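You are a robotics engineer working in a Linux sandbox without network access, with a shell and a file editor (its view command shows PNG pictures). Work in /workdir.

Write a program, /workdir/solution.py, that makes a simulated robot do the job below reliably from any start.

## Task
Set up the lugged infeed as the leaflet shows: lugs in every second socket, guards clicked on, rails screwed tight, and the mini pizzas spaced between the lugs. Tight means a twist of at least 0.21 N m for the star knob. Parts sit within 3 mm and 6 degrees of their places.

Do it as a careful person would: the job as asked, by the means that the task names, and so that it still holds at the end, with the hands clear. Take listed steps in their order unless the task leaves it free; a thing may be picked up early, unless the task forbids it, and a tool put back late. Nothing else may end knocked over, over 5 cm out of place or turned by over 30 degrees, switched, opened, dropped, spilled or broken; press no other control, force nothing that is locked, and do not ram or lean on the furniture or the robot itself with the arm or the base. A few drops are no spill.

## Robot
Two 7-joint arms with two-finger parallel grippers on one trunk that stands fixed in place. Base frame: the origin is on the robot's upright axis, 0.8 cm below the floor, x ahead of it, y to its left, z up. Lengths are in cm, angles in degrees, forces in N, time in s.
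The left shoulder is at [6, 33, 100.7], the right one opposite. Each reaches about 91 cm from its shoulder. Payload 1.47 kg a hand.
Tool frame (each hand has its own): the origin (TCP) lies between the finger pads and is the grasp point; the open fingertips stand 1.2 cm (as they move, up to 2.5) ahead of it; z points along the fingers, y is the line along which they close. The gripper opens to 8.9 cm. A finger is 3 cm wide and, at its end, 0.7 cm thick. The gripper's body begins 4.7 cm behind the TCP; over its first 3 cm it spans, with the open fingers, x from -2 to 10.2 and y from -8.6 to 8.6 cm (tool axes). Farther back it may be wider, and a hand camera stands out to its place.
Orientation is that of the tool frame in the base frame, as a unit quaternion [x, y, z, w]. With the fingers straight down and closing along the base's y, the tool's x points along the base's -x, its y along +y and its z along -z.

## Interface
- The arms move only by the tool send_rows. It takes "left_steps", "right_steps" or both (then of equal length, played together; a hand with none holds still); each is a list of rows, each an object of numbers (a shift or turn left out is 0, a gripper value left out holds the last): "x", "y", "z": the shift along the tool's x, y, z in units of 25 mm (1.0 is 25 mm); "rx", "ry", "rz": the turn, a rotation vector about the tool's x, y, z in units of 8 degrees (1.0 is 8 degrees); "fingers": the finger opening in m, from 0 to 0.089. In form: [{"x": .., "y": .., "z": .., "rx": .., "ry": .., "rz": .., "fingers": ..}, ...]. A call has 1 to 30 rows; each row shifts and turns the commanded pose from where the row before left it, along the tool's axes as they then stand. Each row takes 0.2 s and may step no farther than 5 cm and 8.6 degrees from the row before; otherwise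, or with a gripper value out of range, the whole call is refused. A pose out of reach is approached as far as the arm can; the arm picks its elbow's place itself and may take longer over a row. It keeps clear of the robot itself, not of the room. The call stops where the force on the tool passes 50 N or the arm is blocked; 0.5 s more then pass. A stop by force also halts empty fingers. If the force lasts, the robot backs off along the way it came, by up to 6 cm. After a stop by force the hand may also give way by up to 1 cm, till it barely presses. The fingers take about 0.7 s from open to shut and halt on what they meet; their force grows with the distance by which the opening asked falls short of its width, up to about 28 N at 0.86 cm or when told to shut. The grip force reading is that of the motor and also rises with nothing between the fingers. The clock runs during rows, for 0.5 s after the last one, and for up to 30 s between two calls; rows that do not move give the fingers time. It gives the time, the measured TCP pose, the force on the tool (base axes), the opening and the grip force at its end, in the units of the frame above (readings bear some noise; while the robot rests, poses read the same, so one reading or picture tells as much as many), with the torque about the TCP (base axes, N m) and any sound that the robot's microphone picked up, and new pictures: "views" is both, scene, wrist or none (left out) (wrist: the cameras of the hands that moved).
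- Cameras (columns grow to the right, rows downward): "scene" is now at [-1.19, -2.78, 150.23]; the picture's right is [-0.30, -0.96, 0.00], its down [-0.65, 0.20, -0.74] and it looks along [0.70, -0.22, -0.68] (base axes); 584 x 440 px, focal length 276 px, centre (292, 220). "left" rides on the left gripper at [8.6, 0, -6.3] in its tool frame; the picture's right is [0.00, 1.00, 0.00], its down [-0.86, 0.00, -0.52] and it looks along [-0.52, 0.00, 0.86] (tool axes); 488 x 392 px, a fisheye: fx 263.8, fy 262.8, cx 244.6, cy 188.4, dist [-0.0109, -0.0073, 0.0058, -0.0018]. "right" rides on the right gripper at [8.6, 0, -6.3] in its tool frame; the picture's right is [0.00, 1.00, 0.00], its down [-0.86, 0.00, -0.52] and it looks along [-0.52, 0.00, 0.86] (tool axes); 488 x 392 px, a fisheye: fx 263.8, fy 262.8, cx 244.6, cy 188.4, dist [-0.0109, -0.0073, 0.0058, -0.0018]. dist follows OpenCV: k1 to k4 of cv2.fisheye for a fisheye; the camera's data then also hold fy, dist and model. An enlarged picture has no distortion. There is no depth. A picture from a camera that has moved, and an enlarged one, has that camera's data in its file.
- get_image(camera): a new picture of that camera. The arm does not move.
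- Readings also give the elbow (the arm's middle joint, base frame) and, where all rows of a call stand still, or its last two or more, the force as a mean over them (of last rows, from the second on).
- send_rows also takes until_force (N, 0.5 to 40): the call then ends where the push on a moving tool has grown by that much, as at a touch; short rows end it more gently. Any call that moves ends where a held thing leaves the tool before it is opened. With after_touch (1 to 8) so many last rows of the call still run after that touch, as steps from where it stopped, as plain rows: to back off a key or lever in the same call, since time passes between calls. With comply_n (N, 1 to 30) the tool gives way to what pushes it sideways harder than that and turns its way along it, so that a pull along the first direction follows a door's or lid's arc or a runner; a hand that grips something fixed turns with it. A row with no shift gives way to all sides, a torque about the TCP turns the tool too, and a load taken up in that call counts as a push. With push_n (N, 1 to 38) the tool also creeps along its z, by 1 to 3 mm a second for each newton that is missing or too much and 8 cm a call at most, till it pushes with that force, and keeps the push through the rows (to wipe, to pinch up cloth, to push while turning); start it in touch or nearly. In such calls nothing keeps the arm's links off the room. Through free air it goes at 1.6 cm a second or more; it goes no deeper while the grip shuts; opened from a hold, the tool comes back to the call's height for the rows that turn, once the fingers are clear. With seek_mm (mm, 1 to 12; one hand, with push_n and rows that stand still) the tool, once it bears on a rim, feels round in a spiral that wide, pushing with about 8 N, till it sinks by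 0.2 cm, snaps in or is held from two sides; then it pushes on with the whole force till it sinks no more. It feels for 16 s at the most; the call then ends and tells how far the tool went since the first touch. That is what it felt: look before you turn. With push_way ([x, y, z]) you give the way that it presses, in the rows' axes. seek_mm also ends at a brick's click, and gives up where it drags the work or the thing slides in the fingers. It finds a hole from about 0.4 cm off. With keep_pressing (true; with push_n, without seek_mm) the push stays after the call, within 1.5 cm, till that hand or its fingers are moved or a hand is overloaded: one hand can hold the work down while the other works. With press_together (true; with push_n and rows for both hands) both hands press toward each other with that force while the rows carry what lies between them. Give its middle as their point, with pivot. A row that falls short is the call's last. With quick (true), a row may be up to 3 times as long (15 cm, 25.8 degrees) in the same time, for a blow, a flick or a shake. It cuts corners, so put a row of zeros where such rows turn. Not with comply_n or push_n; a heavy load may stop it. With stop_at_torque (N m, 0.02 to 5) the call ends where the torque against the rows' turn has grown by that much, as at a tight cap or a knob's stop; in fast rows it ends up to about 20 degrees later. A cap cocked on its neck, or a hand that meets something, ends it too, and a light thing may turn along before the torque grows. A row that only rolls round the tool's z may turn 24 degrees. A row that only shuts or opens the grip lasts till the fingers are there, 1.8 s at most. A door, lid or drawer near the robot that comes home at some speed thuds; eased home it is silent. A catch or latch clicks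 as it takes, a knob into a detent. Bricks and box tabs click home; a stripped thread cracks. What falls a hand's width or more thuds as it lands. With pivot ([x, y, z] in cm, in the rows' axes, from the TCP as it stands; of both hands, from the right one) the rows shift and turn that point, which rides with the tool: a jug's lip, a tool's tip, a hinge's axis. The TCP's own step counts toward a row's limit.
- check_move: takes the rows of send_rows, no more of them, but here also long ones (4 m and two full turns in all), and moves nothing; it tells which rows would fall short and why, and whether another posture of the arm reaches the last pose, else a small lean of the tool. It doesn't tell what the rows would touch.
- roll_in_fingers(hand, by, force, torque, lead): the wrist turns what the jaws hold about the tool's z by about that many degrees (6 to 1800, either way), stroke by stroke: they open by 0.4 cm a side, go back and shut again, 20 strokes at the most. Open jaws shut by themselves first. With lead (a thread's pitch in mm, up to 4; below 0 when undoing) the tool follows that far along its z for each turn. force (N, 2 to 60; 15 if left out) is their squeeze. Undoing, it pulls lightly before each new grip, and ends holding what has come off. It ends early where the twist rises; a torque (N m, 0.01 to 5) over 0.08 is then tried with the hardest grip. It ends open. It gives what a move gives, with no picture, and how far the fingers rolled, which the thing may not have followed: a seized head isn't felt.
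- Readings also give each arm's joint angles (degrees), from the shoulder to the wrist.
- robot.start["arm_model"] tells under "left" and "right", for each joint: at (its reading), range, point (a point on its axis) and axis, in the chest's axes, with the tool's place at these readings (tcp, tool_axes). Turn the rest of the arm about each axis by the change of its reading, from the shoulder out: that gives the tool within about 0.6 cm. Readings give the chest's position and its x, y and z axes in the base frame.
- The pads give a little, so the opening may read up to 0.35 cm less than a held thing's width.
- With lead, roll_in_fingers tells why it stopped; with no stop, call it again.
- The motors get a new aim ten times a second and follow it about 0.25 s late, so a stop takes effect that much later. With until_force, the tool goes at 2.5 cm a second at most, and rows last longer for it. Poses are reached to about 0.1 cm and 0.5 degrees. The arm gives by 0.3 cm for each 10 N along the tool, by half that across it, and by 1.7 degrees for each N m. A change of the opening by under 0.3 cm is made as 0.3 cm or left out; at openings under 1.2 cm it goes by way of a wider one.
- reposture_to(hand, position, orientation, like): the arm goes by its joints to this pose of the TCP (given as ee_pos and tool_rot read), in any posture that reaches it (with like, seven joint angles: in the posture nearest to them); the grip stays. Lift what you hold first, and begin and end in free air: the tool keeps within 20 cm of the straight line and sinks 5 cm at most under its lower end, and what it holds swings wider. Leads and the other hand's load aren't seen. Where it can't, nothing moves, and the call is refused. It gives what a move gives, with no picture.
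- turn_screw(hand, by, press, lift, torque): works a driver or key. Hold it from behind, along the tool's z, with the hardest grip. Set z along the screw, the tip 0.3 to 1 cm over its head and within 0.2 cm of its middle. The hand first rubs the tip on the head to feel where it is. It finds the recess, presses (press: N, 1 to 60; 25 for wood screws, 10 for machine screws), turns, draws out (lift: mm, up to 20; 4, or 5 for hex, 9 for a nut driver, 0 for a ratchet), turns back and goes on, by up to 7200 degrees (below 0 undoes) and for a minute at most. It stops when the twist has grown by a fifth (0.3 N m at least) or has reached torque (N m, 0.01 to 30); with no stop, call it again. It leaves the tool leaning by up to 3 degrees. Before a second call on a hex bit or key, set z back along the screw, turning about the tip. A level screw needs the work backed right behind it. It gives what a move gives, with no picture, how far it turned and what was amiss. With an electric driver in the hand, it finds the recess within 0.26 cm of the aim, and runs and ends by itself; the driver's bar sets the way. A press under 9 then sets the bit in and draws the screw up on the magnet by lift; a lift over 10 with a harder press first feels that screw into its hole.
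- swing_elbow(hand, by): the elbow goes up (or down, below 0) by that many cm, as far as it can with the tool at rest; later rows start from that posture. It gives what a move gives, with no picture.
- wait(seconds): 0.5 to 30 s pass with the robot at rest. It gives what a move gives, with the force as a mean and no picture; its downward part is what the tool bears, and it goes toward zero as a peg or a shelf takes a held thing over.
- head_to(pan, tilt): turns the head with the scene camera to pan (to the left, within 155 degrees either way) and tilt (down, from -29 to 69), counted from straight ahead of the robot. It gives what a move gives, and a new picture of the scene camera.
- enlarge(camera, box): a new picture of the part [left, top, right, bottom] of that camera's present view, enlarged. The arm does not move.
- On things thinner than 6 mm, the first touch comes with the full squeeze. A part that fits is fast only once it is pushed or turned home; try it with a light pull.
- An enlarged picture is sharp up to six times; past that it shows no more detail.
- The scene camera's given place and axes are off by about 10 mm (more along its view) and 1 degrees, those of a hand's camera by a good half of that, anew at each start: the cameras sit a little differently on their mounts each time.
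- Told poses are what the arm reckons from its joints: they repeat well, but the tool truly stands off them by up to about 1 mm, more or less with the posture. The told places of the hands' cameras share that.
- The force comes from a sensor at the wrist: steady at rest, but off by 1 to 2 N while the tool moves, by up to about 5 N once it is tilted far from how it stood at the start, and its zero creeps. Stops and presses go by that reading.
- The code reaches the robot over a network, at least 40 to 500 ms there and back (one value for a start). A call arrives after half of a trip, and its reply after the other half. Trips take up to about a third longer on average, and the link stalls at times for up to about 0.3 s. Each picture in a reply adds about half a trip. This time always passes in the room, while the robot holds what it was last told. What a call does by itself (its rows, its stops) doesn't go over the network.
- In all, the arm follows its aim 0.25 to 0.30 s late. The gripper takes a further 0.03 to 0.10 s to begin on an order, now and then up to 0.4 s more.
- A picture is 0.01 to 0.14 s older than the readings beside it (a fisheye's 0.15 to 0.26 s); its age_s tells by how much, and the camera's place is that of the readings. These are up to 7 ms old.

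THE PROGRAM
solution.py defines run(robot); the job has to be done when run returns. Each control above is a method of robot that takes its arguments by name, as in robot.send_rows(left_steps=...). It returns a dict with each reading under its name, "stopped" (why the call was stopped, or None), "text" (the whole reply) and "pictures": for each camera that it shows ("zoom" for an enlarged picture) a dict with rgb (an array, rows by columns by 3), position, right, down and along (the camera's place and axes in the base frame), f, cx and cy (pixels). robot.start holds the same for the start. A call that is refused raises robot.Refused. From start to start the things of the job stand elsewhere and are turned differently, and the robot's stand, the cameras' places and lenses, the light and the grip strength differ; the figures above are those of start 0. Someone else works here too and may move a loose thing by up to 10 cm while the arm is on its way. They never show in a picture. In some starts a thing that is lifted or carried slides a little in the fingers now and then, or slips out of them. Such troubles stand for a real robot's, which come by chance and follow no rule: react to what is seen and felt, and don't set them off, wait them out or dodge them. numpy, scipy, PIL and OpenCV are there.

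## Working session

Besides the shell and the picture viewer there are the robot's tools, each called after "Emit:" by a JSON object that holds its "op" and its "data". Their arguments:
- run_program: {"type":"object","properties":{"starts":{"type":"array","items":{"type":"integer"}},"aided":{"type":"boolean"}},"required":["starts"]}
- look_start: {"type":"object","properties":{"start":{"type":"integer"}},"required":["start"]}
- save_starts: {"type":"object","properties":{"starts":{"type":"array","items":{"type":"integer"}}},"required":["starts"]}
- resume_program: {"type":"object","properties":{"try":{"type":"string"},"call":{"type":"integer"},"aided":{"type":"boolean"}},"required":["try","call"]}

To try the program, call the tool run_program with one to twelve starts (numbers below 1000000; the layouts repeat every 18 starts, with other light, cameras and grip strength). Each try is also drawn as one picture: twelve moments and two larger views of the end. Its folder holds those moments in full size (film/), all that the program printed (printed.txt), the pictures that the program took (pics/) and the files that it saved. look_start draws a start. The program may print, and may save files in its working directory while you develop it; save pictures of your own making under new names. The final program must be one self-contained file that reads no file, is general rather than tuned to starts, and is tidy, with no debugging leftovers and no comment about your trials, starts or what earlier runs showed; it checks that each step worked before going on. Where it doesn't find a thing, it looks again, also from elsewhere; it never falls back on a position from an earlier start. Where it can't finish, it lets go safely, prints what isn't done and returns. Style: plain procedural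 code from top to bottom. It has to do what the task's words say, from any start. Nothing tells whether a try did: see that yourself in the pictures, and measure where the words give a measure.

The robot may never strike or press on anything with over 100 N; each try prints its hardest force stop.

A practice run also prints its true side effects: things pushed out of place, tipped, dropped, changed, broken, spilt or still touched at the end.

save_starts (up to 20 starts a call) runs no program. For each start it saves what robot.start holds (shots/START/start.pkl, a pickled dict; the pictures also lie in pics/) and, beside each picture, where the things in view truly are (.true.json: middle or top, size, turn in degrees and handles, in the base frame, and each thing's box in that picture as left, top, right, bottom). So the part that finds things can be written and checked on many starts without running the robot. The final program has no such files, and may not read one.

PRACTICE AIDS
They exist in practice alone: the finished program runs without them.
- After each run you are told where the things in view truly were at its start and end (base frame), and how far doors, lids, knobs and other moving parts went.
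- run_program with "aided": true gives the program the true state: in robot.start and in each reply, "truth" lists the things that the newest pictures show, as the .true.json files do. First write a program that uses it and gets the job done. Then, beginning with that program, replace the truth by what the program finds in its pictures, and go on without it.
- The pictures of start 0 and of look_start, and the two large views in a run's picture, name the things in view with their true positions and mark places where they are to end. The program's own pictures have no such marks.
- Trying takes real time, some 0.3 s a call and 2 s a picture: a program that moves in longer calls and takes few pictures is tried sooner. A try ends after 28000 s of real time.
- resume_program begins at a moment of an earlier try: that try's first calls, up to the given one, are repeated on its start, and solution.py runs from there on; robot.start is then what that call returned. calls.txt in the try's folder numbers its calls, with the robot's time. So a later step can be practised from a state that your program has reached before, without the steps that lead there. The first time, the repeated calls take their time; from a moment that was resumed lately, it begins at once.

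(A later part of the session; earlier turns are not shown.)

```bash
cd /workdir && wc -l src/*.py dev/*.py && cat src/a_base.py
```

```text
   298 src/a_base.py
   153 src/b_views.py
   137 src/c_bed.py
   179 src/d_parts.py
   135 src/e_plan.py
   170 src/f_handle.py
    36 src/x_run.py
    79 dev/ba0.py
    60 dev/ba1.py
    29 dev/e1.py
    32 dev/e2.py
    53 dev/e3.py
    29 dev/e4.py
    37 dev/e5.py
    53 dev/e6.py
    36 dev/e7.py
     5 dev/e8.py
     7 dev/env.py
    78 dev/hooks.py
    32 dev/layouts.py
   118 dev/lib0.py
    14 dev/meas.py
    18 dev/mont.py
    11 dev/show.py
    25 dev/t_cal.py
    29 dev/t_hover.py
    19 dev/t_parts.py
    28 dev/t_plan.py
     6 dev/t_scene.py
    13 dev/t_scene2.py
    26 dev/t_shape.py
    16 dev/t_sock.py
    10 dev/t_sock2.py
    40 dev/t_sock3.py
    25 dev/util.py
  2036 total
"""Sets up the lugged infeed: lugs, guards, rails with their star knobs, then the pizzas.

Lengths are in cm, angles in degrees, poses are 4 x 4 matrices in the base frame.
The bed frame lies on top of the middle socket: x along the chain, y away from the robot.
A part's frame lies in the middle of its foot, with z up when it stands as it is fitted.
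"""
from functools import cache
from itertools import product
from types import SimpleNamespace

import cv2
import numpy as np
from numpy.linalg import inv, norm
from scipy import ndimage
from scipy.optimize import least_squares
from scipy.spatial.transform import Rotation

# The infeed, in the bed frame.
WORK_HEIGHT = 80.0
TABLE_COLOUR = np.array([92.0, 101.0, 110.0])
TABLE_Z = -4.7
DECK_Z = 0.3
BED_HALF = (31.1, 8.45)
SOCKET_XS = np.arange(-25.0, 26.0, 5.0)
BLOCK_X = 28.9
STUD_X, STUD_Y, STUD_TOP = 15.0, 6.55, 1.6
RAIL_Y = 3.8
HOVER, CARRY_HEIGHT, SWING_HEIGHT = 4.0, 4.8, 9.5
KNOB_SEAT, KNOB_TRAVEL, THREAD_PITCH = 0.72, 0.75, 0.125
PIZZA_GRIP = 4.75

# The robot.
SHOULDERS = {"left": (6.0, 33.0, 100.7), "right": (6.0, -33.0, 100.7)}
UPPER_ARM, FOREARM, WRIST_BACK, WRIST_SIDE = 29.77, 35.12, 24.7, 7.6
MAX_STRETCH = 64.0
FULL_OPENING = 8.9
UP = np.array([0.0, 0.0, 1.0])


class Mishap(Exception):
    """One attempt went wrong; another may work."""


class Unfinished(Exception):
    """A step of the job could not be done."""


# ---------------------------------------------------------------- poses

def wrap(angle, period=360.0):
    return (angle + period / 2) % period - period / 2


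def frame(position=(0, 0, 0), turn=(0, 0, 0)):
    """The pose at a position, turned by a rotation vector."""
    pose = np.eye(4)
    pose[:3, :3] = cv2.Rodrigues(np.radians(np.array(turn, float)))[0]
    pose[:3, 3] = position
    return pose


def upright(position, yaw=0.0):
    return frame(position, (0, 0, yaw))


def shifted(pose, shift):
    return frame(shift) @ pose


def raised(pose, height):
    return shifted(pose, height * UP)


def turned(pose, turn, about):
    """The pose turned by a rotation vector (base axes) about a point."""
    return frame(about, turn) @ frame(-np.asarray(about)) @ pose


def apply(pose, points):
    return np.asarray(points, float) @ pose[:3, :3].T + pose[:3, 3]


def turn_of(pose):
    return Rotation.from_matrix(pose[:3, :3]).as_rotvec(degrees=True)


def bearing(vector):
    return np.degrees(np.arctan2(vector[1], vector[0]))


def yaw_of(pose):
    return bearing(pose[:3, 0])


def tilt_of(pose):
    return np.degrees(np.arccos(np.clip(pose[2, 2], -1, 1)))


def lean(tilt, toward):
    """The rotation vector that swings hanging fingers out toward a bearing."""
    return tilt * np.array([np.sin(np.radians(toward)), -np.cos(np.radians(toward)), 0.0])


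def tool_pose(position, heading, swing=(0, 0, 0)):
    """Fingers down, with the camera side toward the heading, then swung."""
    return frame(position, swing) @ upright((0, 0, 0), heading) @ np.diag([1.0, -1.0, -1.0, 1.0])


def heading_and_swing(pose):
    axis = np.cross(-UP, pose[:3, 2])
    swing = axis / max(norm(axis), 1e-9) * np.degrees(np.arctan2(norm(axis), -pose[2, 2]))
    return yaw_of(frame(turn=-swing) @ pose), swing


def box(x, y, z):
    """The corners of a box; a single number is a half width."""
    return np.array(list(product(*[(-s, s) if np.isscalar(s) else s for s in (x, y, z)])), float)


# ---------------------------------------------------------------- moving an arm

def make_arm(robot, name):
    arm = SimpleNamespace(robot=robot, name=name, shoulder=np.array(SHOULDERS[name]),
                          lens=robot.start["pictures"][name], mount=np.eye(4), parked=False)
    arm.gain = np.ones(3)
    arm.side = 1 if name == "right" else -1
    arm.sounds = ""
    take_readings(arm, robot.start)
    arm.aim = arm.pose
    arm.camera = inv(arm.pose) @ told_pose(arm.lens)
    return arm


def take_readings(arm, reply):
    turn = Rotation.from_quat(reply[arm.name + "_tool_rot"]).as_rotvec(degrees=True)
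    arm.pose = frame(reply[arm.name + "_ee_pos"], turn)
    arm.force = np.array(reply[arm.name + "_wrist_force"])
    arm.torque = np.array(reply[arm.name + "_torque"])
    arm.opening = reply[arm.name + "_opening"]
    arm.squeeze = reply[arm.name + "_grip_force"]
    arm.joints = reply[arm.name + "_joint angles"]
    arm.stopped = reply["stopped"]
    arm.sounds += "".join(row for row in reply["text"].splitlines() if row.startswith("heard"))


def tip_ahead(opening):
    """How far the fingertips stand ahead of the TCP."""
    return np.sqrt(5.5 ** 2 - (opening / 2 - 0.9) ** 2) - 3.0


def outward(arm, point):
    return bearing(point - arm.shoulder)


def stretch(arm, pose):
    """The least distance from shoulder to wrist with the tool at this pose."""
    to_wrist = apply(pose, (0, 0, -WRIST_BACK)) - arm.shoulder
    along = to_wrist @ pose[:3, 2]
    return np.hypot(along, norm(to_wrist - along * pose[:3, 2]) - WRIST_SIDE)


def reaches(arm, *poses):
    return all(stretch(arm, pose) <= MAX_STRETCH for pose in poses)


def within_reach(arm, pose):
    """The pose, leant outward as little as the arm needs to get there."""
    position = pose[:3, 3]
    options = [turned(pose, lean(tilt, outward(arm, position)), position) for tilt in range(60)]
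    return min(options, key=lambda option: max(stretch(arm, option), MAX_STRETCH + 0.1))


def line(start, end, step=3.5, spin=None):
    """Poses in steps of a row from one pose to another; spin is the change of heading."""
    (heading, swing), (last_heading, last_swing) = heading_and_swing(start), heading_and_swing(end)
    spin = wrap(last_heading - heading) if spin is None else spin
    way = end[:3, 3] - start[:3, 3]
    count = int(np.ceil(max(1, norm(way) / step, (abs(spin) + norm(last_swing - swing)) / 8.3)))
    return [tool_pose(start[:3, 3] + t * way, heading + t * spin, swing + t * (last_swing - swing))
            for t in np.arange(1, count + 1) / count]


def send(arm, poses, opening=None, **options):
    """Drives the tool through the poses, a row each. False if the arm was stopped."""
    for first in range(0, len(poses), 30):
        path = [arm.aim] + poses[first:first + 30]
        steps = [inv(a) @ b for a, b in zip(path, path[1:])]
        rows = [dict(zip(("x", "y", "z", "rx", "ry", "rz"),
                         np.r_[step[:3, 3] / 2.5, turn_of(step) / 8].round(6).tolist()))
                for step in steps]
        if opening is not None and first == 0:
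            rows[0]["fingers"] = round(float(np.clip(opening, 0, FULL_OPENING)) / 100, 5)
        take_readings(arm, arm.robot.send_rows(**{arm.name + "_steps": rows}, **options))
        arm.parked = False
        arm.aim = arm.pose if arm.stopped or "push_n" in options else path[-1]
        if arm.stopped:
            return False
    return True


def move(arm, pose, step=3.5, **options):
    return send(arm, line(arm.aim, pose, step), **options)


def grip(arm, opening):
    send(arm, [arm.aim], opening)


def is_at(arm, pose, distance=0.14, angle=0.7):
    miss = inv(pose) @ arm.pose
    return norm(miss[:3, 3]) < distance and norm(turn_of(miss)) < angle


def settle(arm, pose):
    """Moves to a pose in free air, and makes up for what the arm stays off it."""
    for _ in range(3):
        if not move(arm, pose):
            raise Mishap(arm.stopped)
        if is_at(arm, pose):
            return
        arm.aim = arm.pose
    if not is_at(arm, pose, 0.4, 1.5):
        raise Mishap("the arm did not get there")


def posture(arm, pose):
    """Rough joint angles for a pose, with the elbow straight above the line to the wrist."""
    wrist = apply(pose, (0, 0, -WRIST_BACK)) - arm.shoulder
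    fingers = pose[:3, 2] @ upright((0, 0, 0), bearing(wrist))[:3, :3]
    tilt = np.arctan2(fingers[0], -fingers[2])
    up, out = wrist[2] - WRIST_SIDE * np.sin(tilt), norm(wrist[:2]) - WRIST_SIDE * np.cos(tilt)
    span = np.clip(np.hypot(up, out), 10, MAX_STRETCH)
    upper, fore = (np.degrees(np.arccos((a ** 2 + span ** 2 - b ** 2) / (2 * a * span)))
                   for a, b in ((UPPER_ARM, FOREARM), (FOREARM, UPPER_ARM)))
    shoulder, elbow = bearing((up, out)) - upper - 10.2, upper + fore + 23.0
    roll = np.clip(wrap(bearing(wrist) - heading_and_swing(pose)[0]), -170, 170)
    return np.array([arm.side * bearing(wrist), shoulder, 0, elbow, 0,
                     180 - np.degrees(tilt) - shoulder - elbow, arm.side * roll])


def swing_to(arm, pose):
    """Goes to a pose by the joints, which also brings the elbow back up."""
    take_readings(arm, arm.robot.reposture_to(
        hand=arm.name, position=pose[:3, 3].tolist(), like=posture(arm, pose).tolist(),
        orientation=Rotation.from_matrix(pose[:3, :3]).as_quat().tolist()))
    arm.parked = False
    arm.aim = pose if is_at(arm, pose) else arm.pose
    if arm.stopped:
        raise Mishap(arm.stopped)


def wrist_spin(arm, pose):
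    """The change of heading toward a pose that keeps the last joint inside its range."""
    ways = [outward(arm, end[:3, 3]) for end in (arm.aim, pose)]
    rolls = [wrap(heading_and_swing(end)[0] - way) for end, way in zip((arm.aim, pose), ways)]
    spin = rolls[1] - rolls[0] + wrap(ways[1] - ways[0])
    return wrap(spin) if abs(wrap(spin)) < 20 else spin


def lifted(arm, pose, height):
    """The pose raised until all of the gripper is this high over the sockets."""
    lowest = apply(pose, np.concatenate(gripper_solids(3.0)))[:, 2].min()
    return raised(pose, max(0.0, arm.bed[2, 3] + height - lowest))


def travel(arm, pose, height, step=3.0):
    """Goes straight up, across at a height and down to the pose."""
    start, end = lifted(arm, arm.aim, height), lifted(arm, pose, height)
    corners = line(arm.aim, start, step) + line(start, end, step, wrist_spin(arm, pose))
    corners = [arm.aim] + [within_reach(arm, corner) for corner in corners]
    if not send(arm, [row for a, b in zip(corners, corners[1:]) for row in line(a, b, step + 0.01)]):
        raise Mishap(arm.stopped)
    if abs(arm.joints[2]) > 50 or not is_at(arm, arm.aim, 1, 3):
        swing_to(arm, corners[-1])
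    settle(arm, pose)


def park(arm):
    """Puts an empty hand out of the way, beside the robot."""
    if not arm.parked:
        heading = outward(arm, arm.bed[:3, 3]) - 80 * arm.side
        move(arm, within_reach(arm, lifted(arm, arm.aim, SWING_HEIGHT)))
        swing_to(arm, tool_pose(apply(upright(arm.shoulder, heading), (48, 0, 0)), heading))
        arm.parked = True


def go(arm, pose, opening):
    """Brings an empty hand to a pose above the work."""
    park(arm.other)
    if is_at(arm, pose, 15, 30):
        travel(arm, within_reach(arm, lifted(arm, pose, CARRY_HEIGHT)), CARRY_HEIGHT)
    else:
        move(arm, within_reach(arm, lifted(arm, arm.aim, SWING_HEIGHT)))
        swing_to(arm, within_reach(arm, lifted(arm, pose, SWING_HEIGHT)))
    if abs(arm.opening - opening) > 0.2:
        grip(arm, opening)
    if not is_at(arm, pose):
        settle(arm, pose)
```

```bash
cd /workdir && cat src/b_views.py src/c_bed.py
```

```text
# ---------------------------------------------------------------- pictures

def gripper_solids(opening):
    """The gripper's outline as convex pieces in the tool frame; the two pads come first."""
    half, tip = opening / 2, tip_ahead(opening)
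    finger = [box(1.5, (half, half + 0.7), (tip - 3.5, tip)),
              box(1.6, (half + 0.3, half + 1.3), (tip - 4.0, tip - 0.9)),
              np.r_[box(1.8, (half, half + 1.4), (tip - 4.1,)),
                    box(1.8, (half, half + 3.5), (tip - 6.05,))],
              box(1.8, (half, 0.72 * half + 5.4), (tip - 7.5, tip - 6.3))]
    return ([piece * (1, side, 1) for piece in finger for side in (1, -1)]
            + [box((-2.5, 4.0), 4.9, (-6.0, -4.7)), box((4.0, 10.2), 2.5, (-6.0, -4.7))])


def project(view, points, precision=np.float32):
    """The pixels at which a view shows these points."""
    lens = view.lens
    x, y, z = np.moveaxis(apply(inv(view.pose), points), -1, 0)
    if lens.get("model") == "fisheye":
        radius = np.hypot(x, y) + 1e-9
        angle = np.minimum(np.arctan2(radius, z), 1.5)
        scale = angle * np.polyval([*lens["dist"][::-1], 1], angle ** 2) / radius
    else:
        scale = np.sign(lens["f"]) / np.maximum(z * np.sign(lens["f"]), 1e-3)
    return np.stack([lens["cx"] + lens["f"] * x * scale,
                     lens["cy"] + lens.get("fy", lens["f"]) * y * scale], -1).astype(precision)


def sample(image, pixels, outside=0):
    return cv2.remap(image.astype(np.float32), pixels[..., 0], pixels[..., 1], cv2.INTER_LINEAR,
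                     borderValue=outside)


def silhouette(view, solids, pose, margin=0):
    """The pixels that convex pieces cover."""
    canvas = np.zeros(view.rgb.shape[:2], np.uint8)
    for solid in solids:
        hull = cv2.convexHull(project(view, apply(pose, solid)))
        cv2.fillConvexPoly(canvas, np.round(hull * 16).astype(np.int32), 1, shift=4)
    return cv2.dilate(canvas, disc(margin)) > 0


def disc(radius):
    return cv2.getStructuringElement(cv2.MORPH_ELLIPSE, (2 * radius + 1, 2 * radius + 1))


def told_pose(picture):
    axes = np.column_stack([picture["right"], picture["down"], picture["along"]])
    return frame(picture["position"], Rotation.from_matrix(axes).as_rotvec(degrees=True))


def scene_view(picture):
    return SimpleNamespace(lens=picture, rgb=picture["rgb"], pose=told_pose(picture),
                           hidden=np.zeros(picture["rgb"].shape[:2], bool))


def hand_view(arm, picture):
    """A hand camera's picture with its true place, even colours and the gripper masked."""
    view = scene_view(picture)
    view.rgb = (picture["rgb"] * arm.gain).astype(np.float32)
    view.told = view.pose
    view.pose = view.told @ arm.mount
    view.tool = view.told @ inv(arm.camera)
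    view.hidden = silhouette(view, gripper_solids(arm.opening)[:8], view.tool, 3)
    rows, columns = np.indices(view.hidden.shape)
    view.hidden |= rows > picture["cy"] + 0.6 * picture["f"]
    view.hidden |= np.hypot(rows - picture["cy"], columns - picture["cx"]) > picture["f"]
    return view


def look(arm):
    return hand_view(arm, arm.robot.get_image(camera=arm.name)["pictures"][arm.name])


def look_closely(arm, points):
    """An enlarged view that just holds these points."""
    whole = SimpleNamespace(lens=arm.lens, pose=arm.pose @ arm.camera @ arm.mount)
    size = np.array(arm.lens["rgb"].shape[1::-1])
    pixels = np.clip(project(whole, points), 0, size)
    half = np.clip(np.ptp(pixels, axis=0).max() / 2, 45, 150)
    middle = np.clip((pixels.min(0) + pixels.max(0)) / 2, half, size - half)
    reply = arm.robot.enlarge(camera=arm.name, box=[int(v) for v in (*middle - half, *middle + half)])
    return hand_view(arm, reply["pictures"]["zoom"])


def plan_view(view, plane, half, scale):
    """The view redrawn square to a plane, around its origin, at so many pixels a cm."""
    xs, ys = (np.arange(-round(h * scale), round(h * scale) + 1) / scale for h in half)
    pixels = project(view, apply(plane, np.stack(np.meshgrid(xs, ys, 0.0), -1)[:, :, 0]))
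    eye = apply(inv(plane), view.pose[:3, 3])
    lens = {"f": -eye[2] * scale, "cx": (eye[0] - xs[0]) * scale, "cy": (eye[1] - ys[0]) * scale}
    return SimpleNamespace(lens=lens, pose=plane @ frame(eye), rgb=sample(view.rgb, pixels),
                           hidden=sample(view.hidden, pixels, 1) > 0.01, scale=scale,
                           corner=plane @ frame((xs[0], ys[0], 0)))


def point_at(plan, column, row):
    return apply(plan.corner, (column / plan.scale, row / plan.scale, 0))


def outline(plan, solids, pose):
    """Points of the solids (in their own frame) on their visible silhouette, with its normals."""
    points, normals = [], []
    for solid in solids:
        corners = solid[cv2.convexHull(project(plan, apply(pose, solid)), returnPoints=False)[:, 0]]
        corners = np.r_[corners, corners[:1]]
        sides = np.diff(project(plan, apply(pose, corners)), axis=0)
        run = np.r_[0, np.cumsum(norm(sides, axis=1))]
        steps = np.arange(0, run[-1], 0.12 * plan.scale)
        sides = sides[np.searchsorted(run, steps, "right") - 1]
        points.append(np.column_stack([np.interp(steps, run, axis) for axis in corners.T]))
        normals.append(sides[:, ::-1] * np.float32((1, -1)) / norm(sides, axis=1, keepdims=True))
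    points, normals = np.concatenate(points), np.concatenate(normals)
    beyond = project(plan, apply(pose, points)) + 2 * normals
    free = sample(silhouette(plan, solids, pose) | plan.hidden, beyond[None], 1)[0] < 0.5
    return points[free], normals[free]


def edges_near(plan, field, pixels, normals, reach):
    """How far along each normal the field falls most steeply, in cm; NaN where it hardly does."""
    steps = np.arange(-round(reach * plan.scale) - 1, round(reach * plan.scale) + 2, dtype=np.float32)
    inner, outer = (sample(field, pixels[:, None] + (steps[:, None] + side) * normals[:, None])
                    for side in (-0.08 * plan.scale, 0.08 * plan.scale))
    before, fall, after = ((inner - outer)[:, k:len(steps) - 2 + k] for k in range(3))
    merit = ((fall > before) & (fall >= after) & (fall > 1)) * np.abs(fall) ** 0.5
    best = np.arange(len(pixels)), (merit / (1 + (steps[1:-1] / steps[-1]) ** 2)).argmax(1)
    gaps = steps[1:-1] + (before - after) / np.minimum(2 * (before - 2 * fall + after), -1e-6)
    return np.where(merit[best] > 0, gaps[best] / plan.scale, np.nan)


def fit_outline(plan, field, solids, place, spreads):
    """Finds the changes for which the solids at place(changes) lie on the field's edges.

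    Gives the share of the outline that does so, and the pose.
    """
    changes, spreads = np.zeros(len(spreads)), np.array(spreads, float)
    for reach in (0.8, 0.5, 0.3, 0.2, 0.15):
        points, normals = outline(plan, solids, place(changes * spreads))
        if len(points) < 6:
            return 0.0, place(changes * spreads)
        pixels = project(plan, apply(place(changes * spreads), points))
        gaps = np.nan_to_num(edges_near(plan, field, pixels, normals, reach), nan=1e3)

        def misfit(trial):
            moved = project(plan, apply(place(trial * spreads), points), float) - pixels
            misses = (gaps - (moved * normals).sum(1) / plan.scale) / (0.6 * reach)
            return np.r_[misses / np.hypot(1, misses), 0.5 * trial]

        result = least_squares(misfit, changes, method="lm", max_nfev=40)
        changes = result.x
    return np.mean(np.abs(result.fun[:len(points)]) < 0.75), place(changes * spreads)


# ---------------------------------------------------------------- measuring the bed

def bed_patterns():
    """How bright the bed and how brown its chain look from above, at two pixels a cm."""
    x, y = np.abs(np.meshgrid(np.arange(-66, 67) / 2, np.arange(-22, 23) / 2))
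    brown = 1.0 * ((np.abs(wrap(x, 5)) < 1.55) & (x < 27) & (y < 1.45))
    bright = 1.0 * ((x < BED_HALF[0]) & (y < BED_HALF[1])) - brown
    bright[(np.abs(x - BLOCK_X) < 1.65) & (y < 2.15)] = -1.5
    return [cv2.GaussianBlur(pattern.astype(np.float32), (0, 0), 0.7)
            for pattern in (bright, brown[20:-20, 12:-12])]


def match_bed(view, guess, leeway, yaws, heights):
    """The score and the pose at which the bed's patterns suit a view best."""
    bright, brown = bed_patterns()
    results = []
    for yaw, height in product(yaws, heights):
        plane = guess @ upright((0, 0, height), yaw)
        plan = plan_view(view, plane, (33 + leeway, 11 + leeway), 2)
        plan.rgb[plan.hidden] = view.rgb[::8, ::8].mean((0, 1))
        grain = np.indices(plan.hidden.shape, np.float32).sum(0) % 2
        warmth = (plan.rgb[..., 0] - plan.rgb[..., 2]) / (plan.rgb.sum(2) + 30) + 0.02 * grain
        scores = (cv2.matchTemplate(plan.rgb.mean(2) + 20 * grain, bright, cv2.TM_CCOEFF_NORMED)
                  + cv2.matchTemplate(warmth[20:-20, 12:-12], brown, cv2.TM_CCOEFF_NORMED))
        _, score, _, (column, row) = cv2.minMaxLoc(scores / 2)
        middle = point_at(plan, column + 66, row + 22)
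        across = bearing(middle) - 90
        results.append((score, upright(middle, across + wrap(yaw_of(plane) - across, 180))))
    return max(results, key=lambda result: result[0])


def bed_in_scene(view):
    """The score and the rough pose of the bed in the scene camera's view."""
    ahead = apply(upright((0, 0, WORK_HEIGHT), bearing(view.pose[:3, 2])), (65, 0, 0))
    _, bed = match_bed(view, upright(ahead), 40, np.arange(0, 180, 2.5), (-6, -3, 0, 3))
    return match_bed(view, bed, 6, np.arange(-2, 2.1, 0.5), range(-4, 5))


def socket_middle(view, guess):
    """The middle of the empty socket's brown top near a pose, or None."""
    plan = plan_view(view, guess, (3.8, 3.8), 30)
    red, _, blue = cv2.split(cv2.GaussianBlur(plan.rgb, (0, 0), 1.2) + 5)
    brown = (red > 1.1 * blue) & (red < 1.9 * blue) & ~plan.hidden
    if brown.mean() < 0.06:
        return None
    brown &= np.abs(np.log(red / np.percentile(red[brown], 60))) < 0.16
    x, y = np.abs(np.meshgrid(*[np.arange(-55, 56) / 30] * 2))
    ring = (x < 1.55) & (y < 1.45) & ((x > 0.67) | (y > 0.88))
    scores = cv2.matchTemplate(np.float32(brown), np.float32(1.5 * ring - 0.5), cv2.TM_CCORR)
    scores = cv2.GaussianBlur(scores, (0, 0), 2) / ring.sum()
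    _, score, _, (column, row) = cv2.minMaxLoc(scores)
    if score < 0.62 or plan.hidden[row:row + 111, column:column + 111].any():
        return None
    row, column = ndimage.center_of_mass(np.maximum(scores - 0.95 * score, 0))
    return point_at(plan, column + 55, row + 55)


def socket_marks(view, bed):
    """The empty sockets in a view: their places in the bed frame, and where they seem to be."""
    marks = [((x, 0, 0), socket_middle(view, bed @ frame((x, 0, 0)))) for x in SOCKET_XS]
    marks = [mark for mark in marks if mark[1] is not None]
    return np.reshape(marks, (-1, 2, 3)).transpose(1, 0, 2)


def adjust(arm, sightings):
    """Solves for the camera's mount and the bed's pose; gives the usual misfit in cm."""
    def unpack(values):
        return frame(values[:3], values[3:6]), arm.bed @ upright(values[6:9], values[9])

    def misses(values):
        mount, bed = unpack(values)
        found = []
        for (view, places, marks), sag in zip(sightings, values[10:].reshape(-1, 3)):
            rays = apply(inv(view.pose), marks)
            expected = apply(inv(view.told @ mount), apply(bed, places) + sag)
            found.append(np.cross(expected, rays / norm(rays, axis=1, keepdims=True)))
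        return np.concatenate(found)

    spreads = np.r_[[0.6] * 6, [20] * 4, [0.035] * 3 * len(sightings)]
    values = least_squares(lambda v: np.r_[misses(v).ravel() / 0.025, v / spreads],
                           np.zeros(len(spreads)), loss="soft_l1", f_scale=2, x_scale=0.1).x
    misfit = np.median(norm(misses(values), axis=1))
    arm.mount, arm.bed = unpack(values)
    return misfit


def viewpoint(arm, place, height, turn=0, tilt=20, back=0):
    """A tool pose with the camera this high over a place in the bed frame, looking back at it."""
    point = apply(arm.bed, place)
    heading = yaw_of(arm.bed) + 90 + turn
    tilt = np.clip(norm((point - arm.shoulder)[:2]) - 30, 0, tilt)
    pose = tool_pose((0, 0, 0), heading, lean(tilt, heading))
    eye = apply(upright(point, heading), (back, 0, height))
    return within_reach(arm, shifted(pose, eye - (pose @ arm.camera)[:3, 3]))


def find_bed(robot, arms):
    """The bed's rough pose, from the scene camera once the arms are out of its way."""
    pan, tilt = robot.start["head pan, tilt"]
    for arm in arms:
        arm.bed = upright((0, 0, WORK_HEIGHT), pan) @ upright((65, 0, 0), -90)
        park(arm)
    for turn in (0, -30, 30, -60, 60):
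        reply = robot.head_to(pan=pan + turn, tilt=48 if turn else tilt)
        score, bed = bed_in_scene(scene_view(reply["pictures"]["scene"]))
        if score > 0.48:
            return bed
    raise Unfinished("the infeed was not found")


def calibrate(arm):
    """Measures the bed with this arm's camera, and with it how that camera sits on the hand."""
    near = [x for x in SOCKET_XS[1:-1] if norm((apply(arm.bed, (x, 0, 0)) - arm.shoulder)[:2]) < 80]
    first, middle, last = near[0], np.mean(near), near[-1]
    for x, height in ((middle, 33), (first, 28), (last, 28)):
        go(arm, viewpoint(arm, (x, 0, 0), height, tilt=28), FULL_OPENING)
        view = look(arm)
        score, bed = match_bed(view, arm.bed, 14, np.arange(-5, 5.1), np.arange(-6, 6.1, 0.5))
        if score > 0.45:
            break
    else:
        raise Unfinished("the infeed was not found from above")
    table = plan_view(view, bed @ frame((x, 14, TABLE_Z)), (15, 3), 2)
    arm.bed, arm.gain = bed, TABLE_COLOUR / np.median(table.rgb[~table.hidden], axis=0)
    view = hand_view(arm, view.lens)
    sightings = [(view, *socket_marks(view, arm.bed))]
    for x, turn, tilt, back in ((middle, 0, 35, -3), (first, 0, 0, 7), (last, 0, 0, 7),
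                                (last, 90, 0, 7), (first, 90, 0, 7),
                                (first, -90, 0, 7), (last, -90, 0, 7)):
        adjust(arm, sightings)
        go(arm, viewpoint(arm, (x, 0, 0), 16, turn, tilt, back), FULL_OPENING)
        view = look_closely(arm, apply(arm.bed, box((x - 7.5, x + 7.5), 2.5, (0,))))
        sightings.append((view, *socket_marks(view, arm.bed)))
    if sum(len(marks) > 1 for _, _, marks in sightings) < 5 or adjust(arm, sightings) > 0.06:
        raise Unfinished("the infeed could not be measured")
```

```bash
cd /workdir && cat src/d_parts.py src/e_plan.py
```

```text
# ---------------------------------------------------------------- finding the parts

def rings(*profile, middle=(0, 0)):
    """Points on a round body, given as pairs of radius and height."""
    angles = np.radians(np.arange(0, 360, 15))
    return np.array([(middle[0] + radius * np.cos(a), middle[1] + radius * np.sin(a), z)
                     for radius, z in profile for a in angles])


def channels(plan):
    return cv2.split(cv2.GaussianBlur(plan.rgb, (0, 0), max(0.6, 0.04 * plan.scale)) + 5)


def blueness(red, green, blue):
    """Like the four that follow: a field that falls at the part's edge, and the part's pixels."""
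    return 10 * np.log((blue + 20) / (red + 20)), (blue > 1.65 * red) & (blue > 1.33 * green)


def yellowness(red, green, blue):
    yellow = (green > 1.4 * blue) & (green > blue + 30) & (np.abs(red / green - 1.16) < 0.22)
    return 12 * np.minimum(np.log((red + 10) / (blue + 10)), 1.0), yellow


def greenness(red, green, blue):
    return (green - red) / 7, (green > 1.27 * red) & (green > 1.12 * blue) & (blue > 0.95 * red)


def brownness(red, green, blue):
    return 8 * np.log((red + 20) / (blue + 20)), ndimage.binary_fill_holes(red > 1.42 * blue)


def blackness(red, green, blue):
    return -12 * np.log(green + blue + 20), (blue < 125) & (np.abs(np.log(red / blue) + 0.1) < 0.25)


def round_spots(plan, field, radius):
    """The pixels around which the field falls on all sides at about this radius."""
    slopes = [cv2.Sobel(field, -1, *order, scale=plan.scale / 8) for order in ((1, 0), (0, 1))]
    size = np.hypot(*slopes) + 4
    x, y = np.meshgrid(*[np.arange(-2.5 * plan.scale, 2.5 * plan.scale + 1) / plan.scale] * 2)
    distance = np.hypot(x, y) + 1e-6
    ring = np.exp(-((distance - radius) / 0.25) ** 2)
    return sum(cv2.filter2D(slope / size, -1, -way / distance * ring / ring.sum())
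               for slope, way in zip(slopes, (x, y))) > 0.42


LOBES = np.concatenate([rings((0.67, 1.42), (0.75, 1.67), (0.75, 2.45), (0.58, 2.7), middle=(x, 0))
                        for x in (-0.9, 0.9)])
LUG = SimpleNamespace(
    name="lug", colour=blueness, least_quality=0.25, symmetry=180, level=TABLE_Z + 0.6, round=False,
    solids=[np.r_[box(0.5, 1.3, (1.5, 4.48)), box(0.4, 1.4, (1.5, 4.48)), box(0.4, 1.3, (1.4, 4.58))]])
GUARD = SimpleNamespace(
    name="guard", colour=yellowness, least_quality=0.45, symmetry=180, level=TABLE_Z, round=False,
    solids=[box(2.0, 2.5, (0, 2.0))])
RAIL = SimpleNamespace(
    name="rail", colour=greenness, least_quality=0.4, symmetry=360, level=TABLE_Z, round=False,
    solids=[box(22.0, (-0.2, 0.6), (1.5,))])
KNOB = SimpleNamespace(
    name="knob", colour=blackness, least_quality=0.6, symmetry=60, level=TABLE_Z, round=True,
    solids=[apply(upright((0, 0, 0), yaw), LOBES) for yaw in (0, 60, 120)])
PIZZA = SimpleNamespace(
    name="pizza", colour=brownness, least_quality=0.55, symmetry=15, level=TABLE_Z + 0.8, round=True,
    solids=[rings((2.55, 0), (2.7, 0.5), (2.7, 1.0), (2.56, 1.4), (2.1, 1.7))])
KINDS = (LUG, GUARD, RAIL, KNOB, PIZZA)
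LOOKOUTS = [(-39, -4), (-36, -14), (-18, -14), (0, -14), (18, -14), (36, -14), (42, -1),
            (-24, 17), (24, 17), (-34, 19), (34, 19), (-52, -6), (54, -6), (-15, 0), (15, 0)]


def bounds(kind):
    points = np.concatenate(kind.solids)
    return points.min(0), points.max(0)


def fit_part(plan, kind, place, spreads):
    """The quality, from 0 to 1, and the pose of a part fitted to a plan view."""
    field, coloured = kind.colour(*channels(plan))
    share, pose = fit_outline(plan, field, kind.solids, place, spreads)
    shown = silhouette(plan, kind.solids, pose) & ~plan.hidden
    return share * min(1, 1.25 * coloured[shown].sum() / max(shown.sum(), plan.scale ** 2)), pose


def measure(view, kind, guess, spreads=(1, 1, 20)):
    """Refines the place and the turn of a resting part; gives the fit's quality and the pose."""
    low, high = bounds(kind)
    middle = apply(guess, (low + high) / 2)
    half = np.maximum(high - low, high[2] - low[2])[:2] / 2 + 2.5
    plan = plan_view(view, upright(middle, yaw_of(guess)), half, 12 if kind is RAIL else 24)
    if plan.hidden[silhouette(plan, kind.solids, guess)].mean() > 0.25:
        return 0.0, guess
    return fit_part(plan, kind, lambda change: shifted(
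        turned(guess, change[2] * UP, middle), (change[0], change[1], 0)), spreads)


def blobs(view, kind, height):
    """Rough poses, at the height of their middles, of what looks like parts of a kind."""
    low, high = bounds(kind)
    plan = plan_view(view, upright((*view.pose[:2, 3], height)), [1.2 * (view.pose[2, 3] - height)] * 2, 6)
    field, coloured = kind.colour(*channels(plan))
    if kind is KNOB:
        coloured &= round_spots(plan, field, 1.6)
    labels, count = ndimage.label(coloured & ~plan.hidden)
    for label in range(1, count + 1):
        pixels = np.argwhere(labels == label)[:, ::-1]
        centre, (width, depth), angle = cv2.minAreaRect(np.float32(pixels))
        size = len(pixels) / plan.scale ** 2 / np.prod((high - low)[:2])
        whole = kind is not RAIL or abs(max(width, depth) / plan.scale - 44) < 1.5
        if kind is KNOB or (0.5 < size < 5 and whole):
            yield upright(point_at(plan, *centre), angle + 90 * ((width > depth) != (kind is RAIL)))


def colours_at(view, pose, points):
    return sample(view.rgb, project(view, apply(pose, points))[None])[0]


def with_tabs_right(view, rail):
    """The rail's pose, turned round if its steel tabs are on the other side of the green strip."""
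    tabs = box((-16, -14, 14, 16), (-3.6, -2.8, -2.0), (0.4,))
    return max((rail, rail @ upright((0, 0.4, 0), 180)), key=lambda pose: np.abs(
        colours_at(view, pose, tabs) - colours_at(view, pose, tabs * (0.75, 1, 1))).sum())


def topping_of(view, pizza):
    red, green, _ = colours_at(view, pizza, rings((0.6, 1.7), (1.1, 1.7), (1.6, 1.7))).T
    return "spinach" if np.sum(green > 1.1 * red) > np.sum(red > 1.4 * green) else "pepperoni"


def parts_in(view, bed):
    """The parts that a view from above shows, with their poses in the bed frame."""
    for kind in KINDS:
        middle = np.mean(bounds(kind), axis=0)
        for blob in blobs(view, kind, bed[2, 3] + kind.level + middle[2]):
            turns = {"lug": (0, yaw_of(bed) - yaw_of(blob)), "guard": (0, 90), "knob": (0, 20, 40)}
            quality, pose = max((measure(view, kind, blob @ upright(-middle, turn))
                                 for turn in turns.get(kind.name, (0,))), key=lambda fit: fit[0])
            if quality >= kind.least_quality:
                pose = with_tabs_right(view, pose) if kind is RAIL else pose
                yield SimpleNamespace(kind=kind, pose=inv(bed) @ pose, fitted=False,
                                      topping=topping_of(view, pose) if kind is PIZZA else None)


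def distance(pose, other):
    return norm(pose[:2, 3] - other[:2, 3])


def nearest_arm(job, place):
    return min(job.arms, key=lambda arm: norm(apply(arm.bed, place) - arm.shoulder))


def look_over(job, x, y):
    """Looks down on a place of the table and brings the list of parts up to date."""
    arm = nearest_arm(job, (x, y, 0))
    go(arm, viewpoint(arm, (x, y, TABLE_Z), 27, tilt=25), FULL_OPENING)
    view = look(arm)
    below = inv(arm.bed) @ view.pose
    job.parts = [part for part in job.parts if on_bed(part.pose) or distance(part.pose, below) > 8]
    for seen in parts_in(view, arm.bed):
        if not on_bed(seen.pose):
            job.parts = [seen] + [part for part in job.parts if on_bed(part.pose)
                                  or part.kind is not seen.kind or distance(part.pose, seen.pose) > 2.2]


def on_bed(pose):
    return bool(np.all(np.abs(pose[:2, 3]) < BED_HALF))


def find(job, kind, goal, topping=None):
    """The loose part of a kind that lies nearest to a goal; searches the table if none is known."""
    usual = {"lug": (-39, -4), "rail": (0, 30), "pizza": (42, -1)}.get(kind.name, (goal[0, 3], -99))
    spots = sorted(LOOKOUTS, key=lambda spot: norm(np.subtract(spot, usual)))
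    while True:
        loose = [part for part in job.parts
                 if part.kind is kind and part.topping == topping and not part.fitted]
        if loose:
            return min(loose, key=lambda part: distance(part.pose, goal))
        if not spots:
            raise Unfinished(f"no loose {kind.name} was found")
        look_over(job, *spots.pop(0))


# ---------------------------------------------------------------- choosing grasps

HEADINGS = np.arange(0, 360, 15)
PITCHES = (0, 4, -4, 8, -8, 12, -12, 16, -16, 22, -22, 30, -30, 38, -38)


def grasp_of(kind, heading, pitch):
    """How the tool holds a part from a heading in the part's frame, or None if it can't."""
    if kind is LUG and heading % 180 == 90:
        width, room, tips, cost = 1.0, 1.4, 2.1, 0
    elif kind is GUARD and heading % 90 == 0:
        width, room, tips, cost = 4.0 if heading % 180 else 5.0, 1.2, 0.5, 0
    elif kind is KNOB:
        width, room, tips, cost = 3.08, 1.3, 1.35, abs(wrap(heading, 60))
    elif kind is PIZZA and abs(pitch) < 20:
        width, room, tips, cost = 5.4, 0.5, 0.3, abs(pitch)
    else:
        return None
    slant = 1.5 * np.sin(np.radians(pitch))
    pose = tool_pose((slant, 0, tips + abs(slant)), 0, lean(pitch, 0)) @ frame((0, 0, -tip_ahead(width)))
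    return SimpleNamespace(pose=upright((0, 0, 0), heading) @ pose, width=width, opening=width + room,
                           cost=cost + abs(pitch))


@cache
def gripper_points(opening):
    """Points all over the lower faces of the gripper."""
    steps = [np.linspace(0, 1, count)[:, None] for count in (5, 9)]
    points = []
    for solid in gripper_solids(opening):
        corners = solid[np.lexsort(solid.T)]
        a, b, c, _ = corners[-4:]
        share = steps[int(norm(b - a) > 5)]
        points += [a + share * (b - a) + across * (c - a) for across in share]
        points += [low + share * (high - low) for low, high in zip(corners[-4:], corners[:4])]
    return np.concatenate(points)


def obstacles(job, but=None):
    """All that stands on the table, as columns: pose, half size, corner radius, top."""
    columns = [(np.eye(4), BED_HALF, 0, DECK_Z)] + job.fixtures
    for x, y in product((-1, 1), repeat=2):
        columns += [(upright((x * STUD_X, y * STUD_Y, 0)), (0, 0), 0.4, STUD_TOP),
                    (upright((x * 26, y * 9, 0)), (2, 1.3), 0, TABLE_Z + 0.8),
                    (upright((x * BLOCK_X, y, 0)), (1.65, 1.15), 0, 1.5)]
    for part in job.parts:
        if part is not but:
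            points = apply(part.pose, np.concatenate(part.kind.solids))
            centre, size, yaw = cv2.minAreaRect(np.float32(points[:, :2]))
            radius = min(size) / 2 * part.kind.round
            half = np.maximum(np.array(size) / 2, part.kind is RAIL) - radius
            columns.append((upright((*centre, 0), yaw), half, radius, points[:, 2].max()))
    return columns


def clearance(columns, points):
    """How far sideways the points (bed frame) stay from all columns that are as high as they."""
    least = 5.0 if points[:, 2].min() > TABLE_Z else -1.0
    for pose, half, radius, top in columns:
        low = points[points[:, 2] < top + 0.2, :2]
        if len(low):
            gaps = np.abs((low - pose[:2, 3]) @ pose[:2, :2]) - half
            least = min(least, norm(np.maximum(gaps, 0), axis=1).min() - radius)
    return least


def effort(arm, tool):
    """How awkward it is for an arm to work with the tool at a pose in the bed frame."""
    pose = arm.bed @ tool
    if not reaches(arm, pose, raised(pose, HOVER)):
        return np.inf
    roll = abs(wrap(heading_and_swing(pose)[0] - outward(arm, pose[:3, 3])))
    cramped = norm((apply(pose, (0, 0, -WRIST_BACK)) - arm.shoulder)[:2]) < 17
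    return np.inf if roll > 165 or cramped else roll / 30


def grasp_costs(job, part, pose):
    """The cost of holding the part at a pose, by arm, heading and pitch."""
    columns = [column for column in obstacles(job, part)
               if distance(column[0], pose) < 14 + max(column[1])]
    costs = np.full((len(job.arms), len(HEADINGS), len(PITCHES)), np.inf)
    for (h, heading), (p, pitch) in product(enumerate(HEADINGS), enumerate(PITCHES)):
        grasp = grasp_of(part.kind, heading, pitch)
        efforts = np.array([effort(arm, pose @ grasp.pose) if grasp else np.inf for arm in job.arms])
        if efforts.min() < np.inf:
            room = clearance(columns, apply(pose @ grasp.pose, gripper_points(grasp.opening)))
            if room > 0.15:
                costs[:, h, p] = efforts + 40 * max(0, 0.8 - room)
    return costs


def strokes_of(costs):
    """How far a knob can be turned clockwise from each grasp, in whole lobes."""
    free = np.cumprod([np.roll(np.isfinite(costs), k, axis=1) for k in range(1, 21)], axis=0)
    return free.sum(0) // 4 * 60


def best_leg(job, kind, start_costs, end, end_costs):
    """The cheapest way for one hand to take a part and set it down at the end pose."""
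    own = [[getattr(grasp_of(kind, heading, pitch), "cost", 0) for pitch in PITCHES] for heading in HEADINGS]
    shifts = range(0, len(HEADINGS), 1 if kind.round else kind.symmetry // 15)
    totals = np.array([start_costs + own + np.roll(end_costs, -k, axis=1) for k in shifts])
    s, a, h, p = np.unravel_index(totals.argmin(), totals.shape)
    return SimpleNamespace(cost=totals.min(), arm=job.arms[a], grasp=grasp_of(kind, HEADINGS[h], PITCHES[p]),
                           end=end @ upright((0, 0, 0), 15 * shifts[s]), final=False,
                           index=(a, (h + shifts[s]) % len(HEADINGS), p))


def stopovers(job, part):
    """Free places on the bed where a part can wait for the other hand or for another grasp."""
    places = {"lug": [upright((x, 0, -1.4)) for x in (0, -10, 10)],
              "guard": [upright((x, -5.3, DECK_Z), 90) for x in (-8, 0, 8)],
              "knob": [upright((x, -STUD_Y, DECK_Z)) for x in (-8, 0, 8)],
              "pizza": [upright((x, 0, DECK_Z)) for x in (0, -10, 10)]}[part.kind.name]
    return [place for place in places
            if all(distance(place, other.pose) > 2.5 for other in job.parts)]


def route(job, part, goal):
    """The next leg of a part's way: straight to the goal, or to a stopover."""
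    start, end = grasp_costs(job, part, part.pose), grasp_costs(job, part, goal)
    strokes = strokes_of(end)
    if part.kind is KNOB:
        end = np.where(strokes > 0, end + 2000 / np.maximum(strokes, 1), np.inf)
    best = best_leg(job, part.kind, start, goal, end)
    best.final, best.stroke = True, strokes[best.index]
    for place in stopovers(job, part) if best.cost > end.min() + 35 else ():
        middle = grasp_costs(job, part, place)
        leg = best_leg(job, part.kind, start, place, middle)
        leg.cost += 25 + best_leg(job, part.kind, middle, goal, end).cost - 2 * min(middle.min(), 30)
        if leg.cost < best.cost - 100 * on_bed(part.pose):
            best = leg
    return best
```

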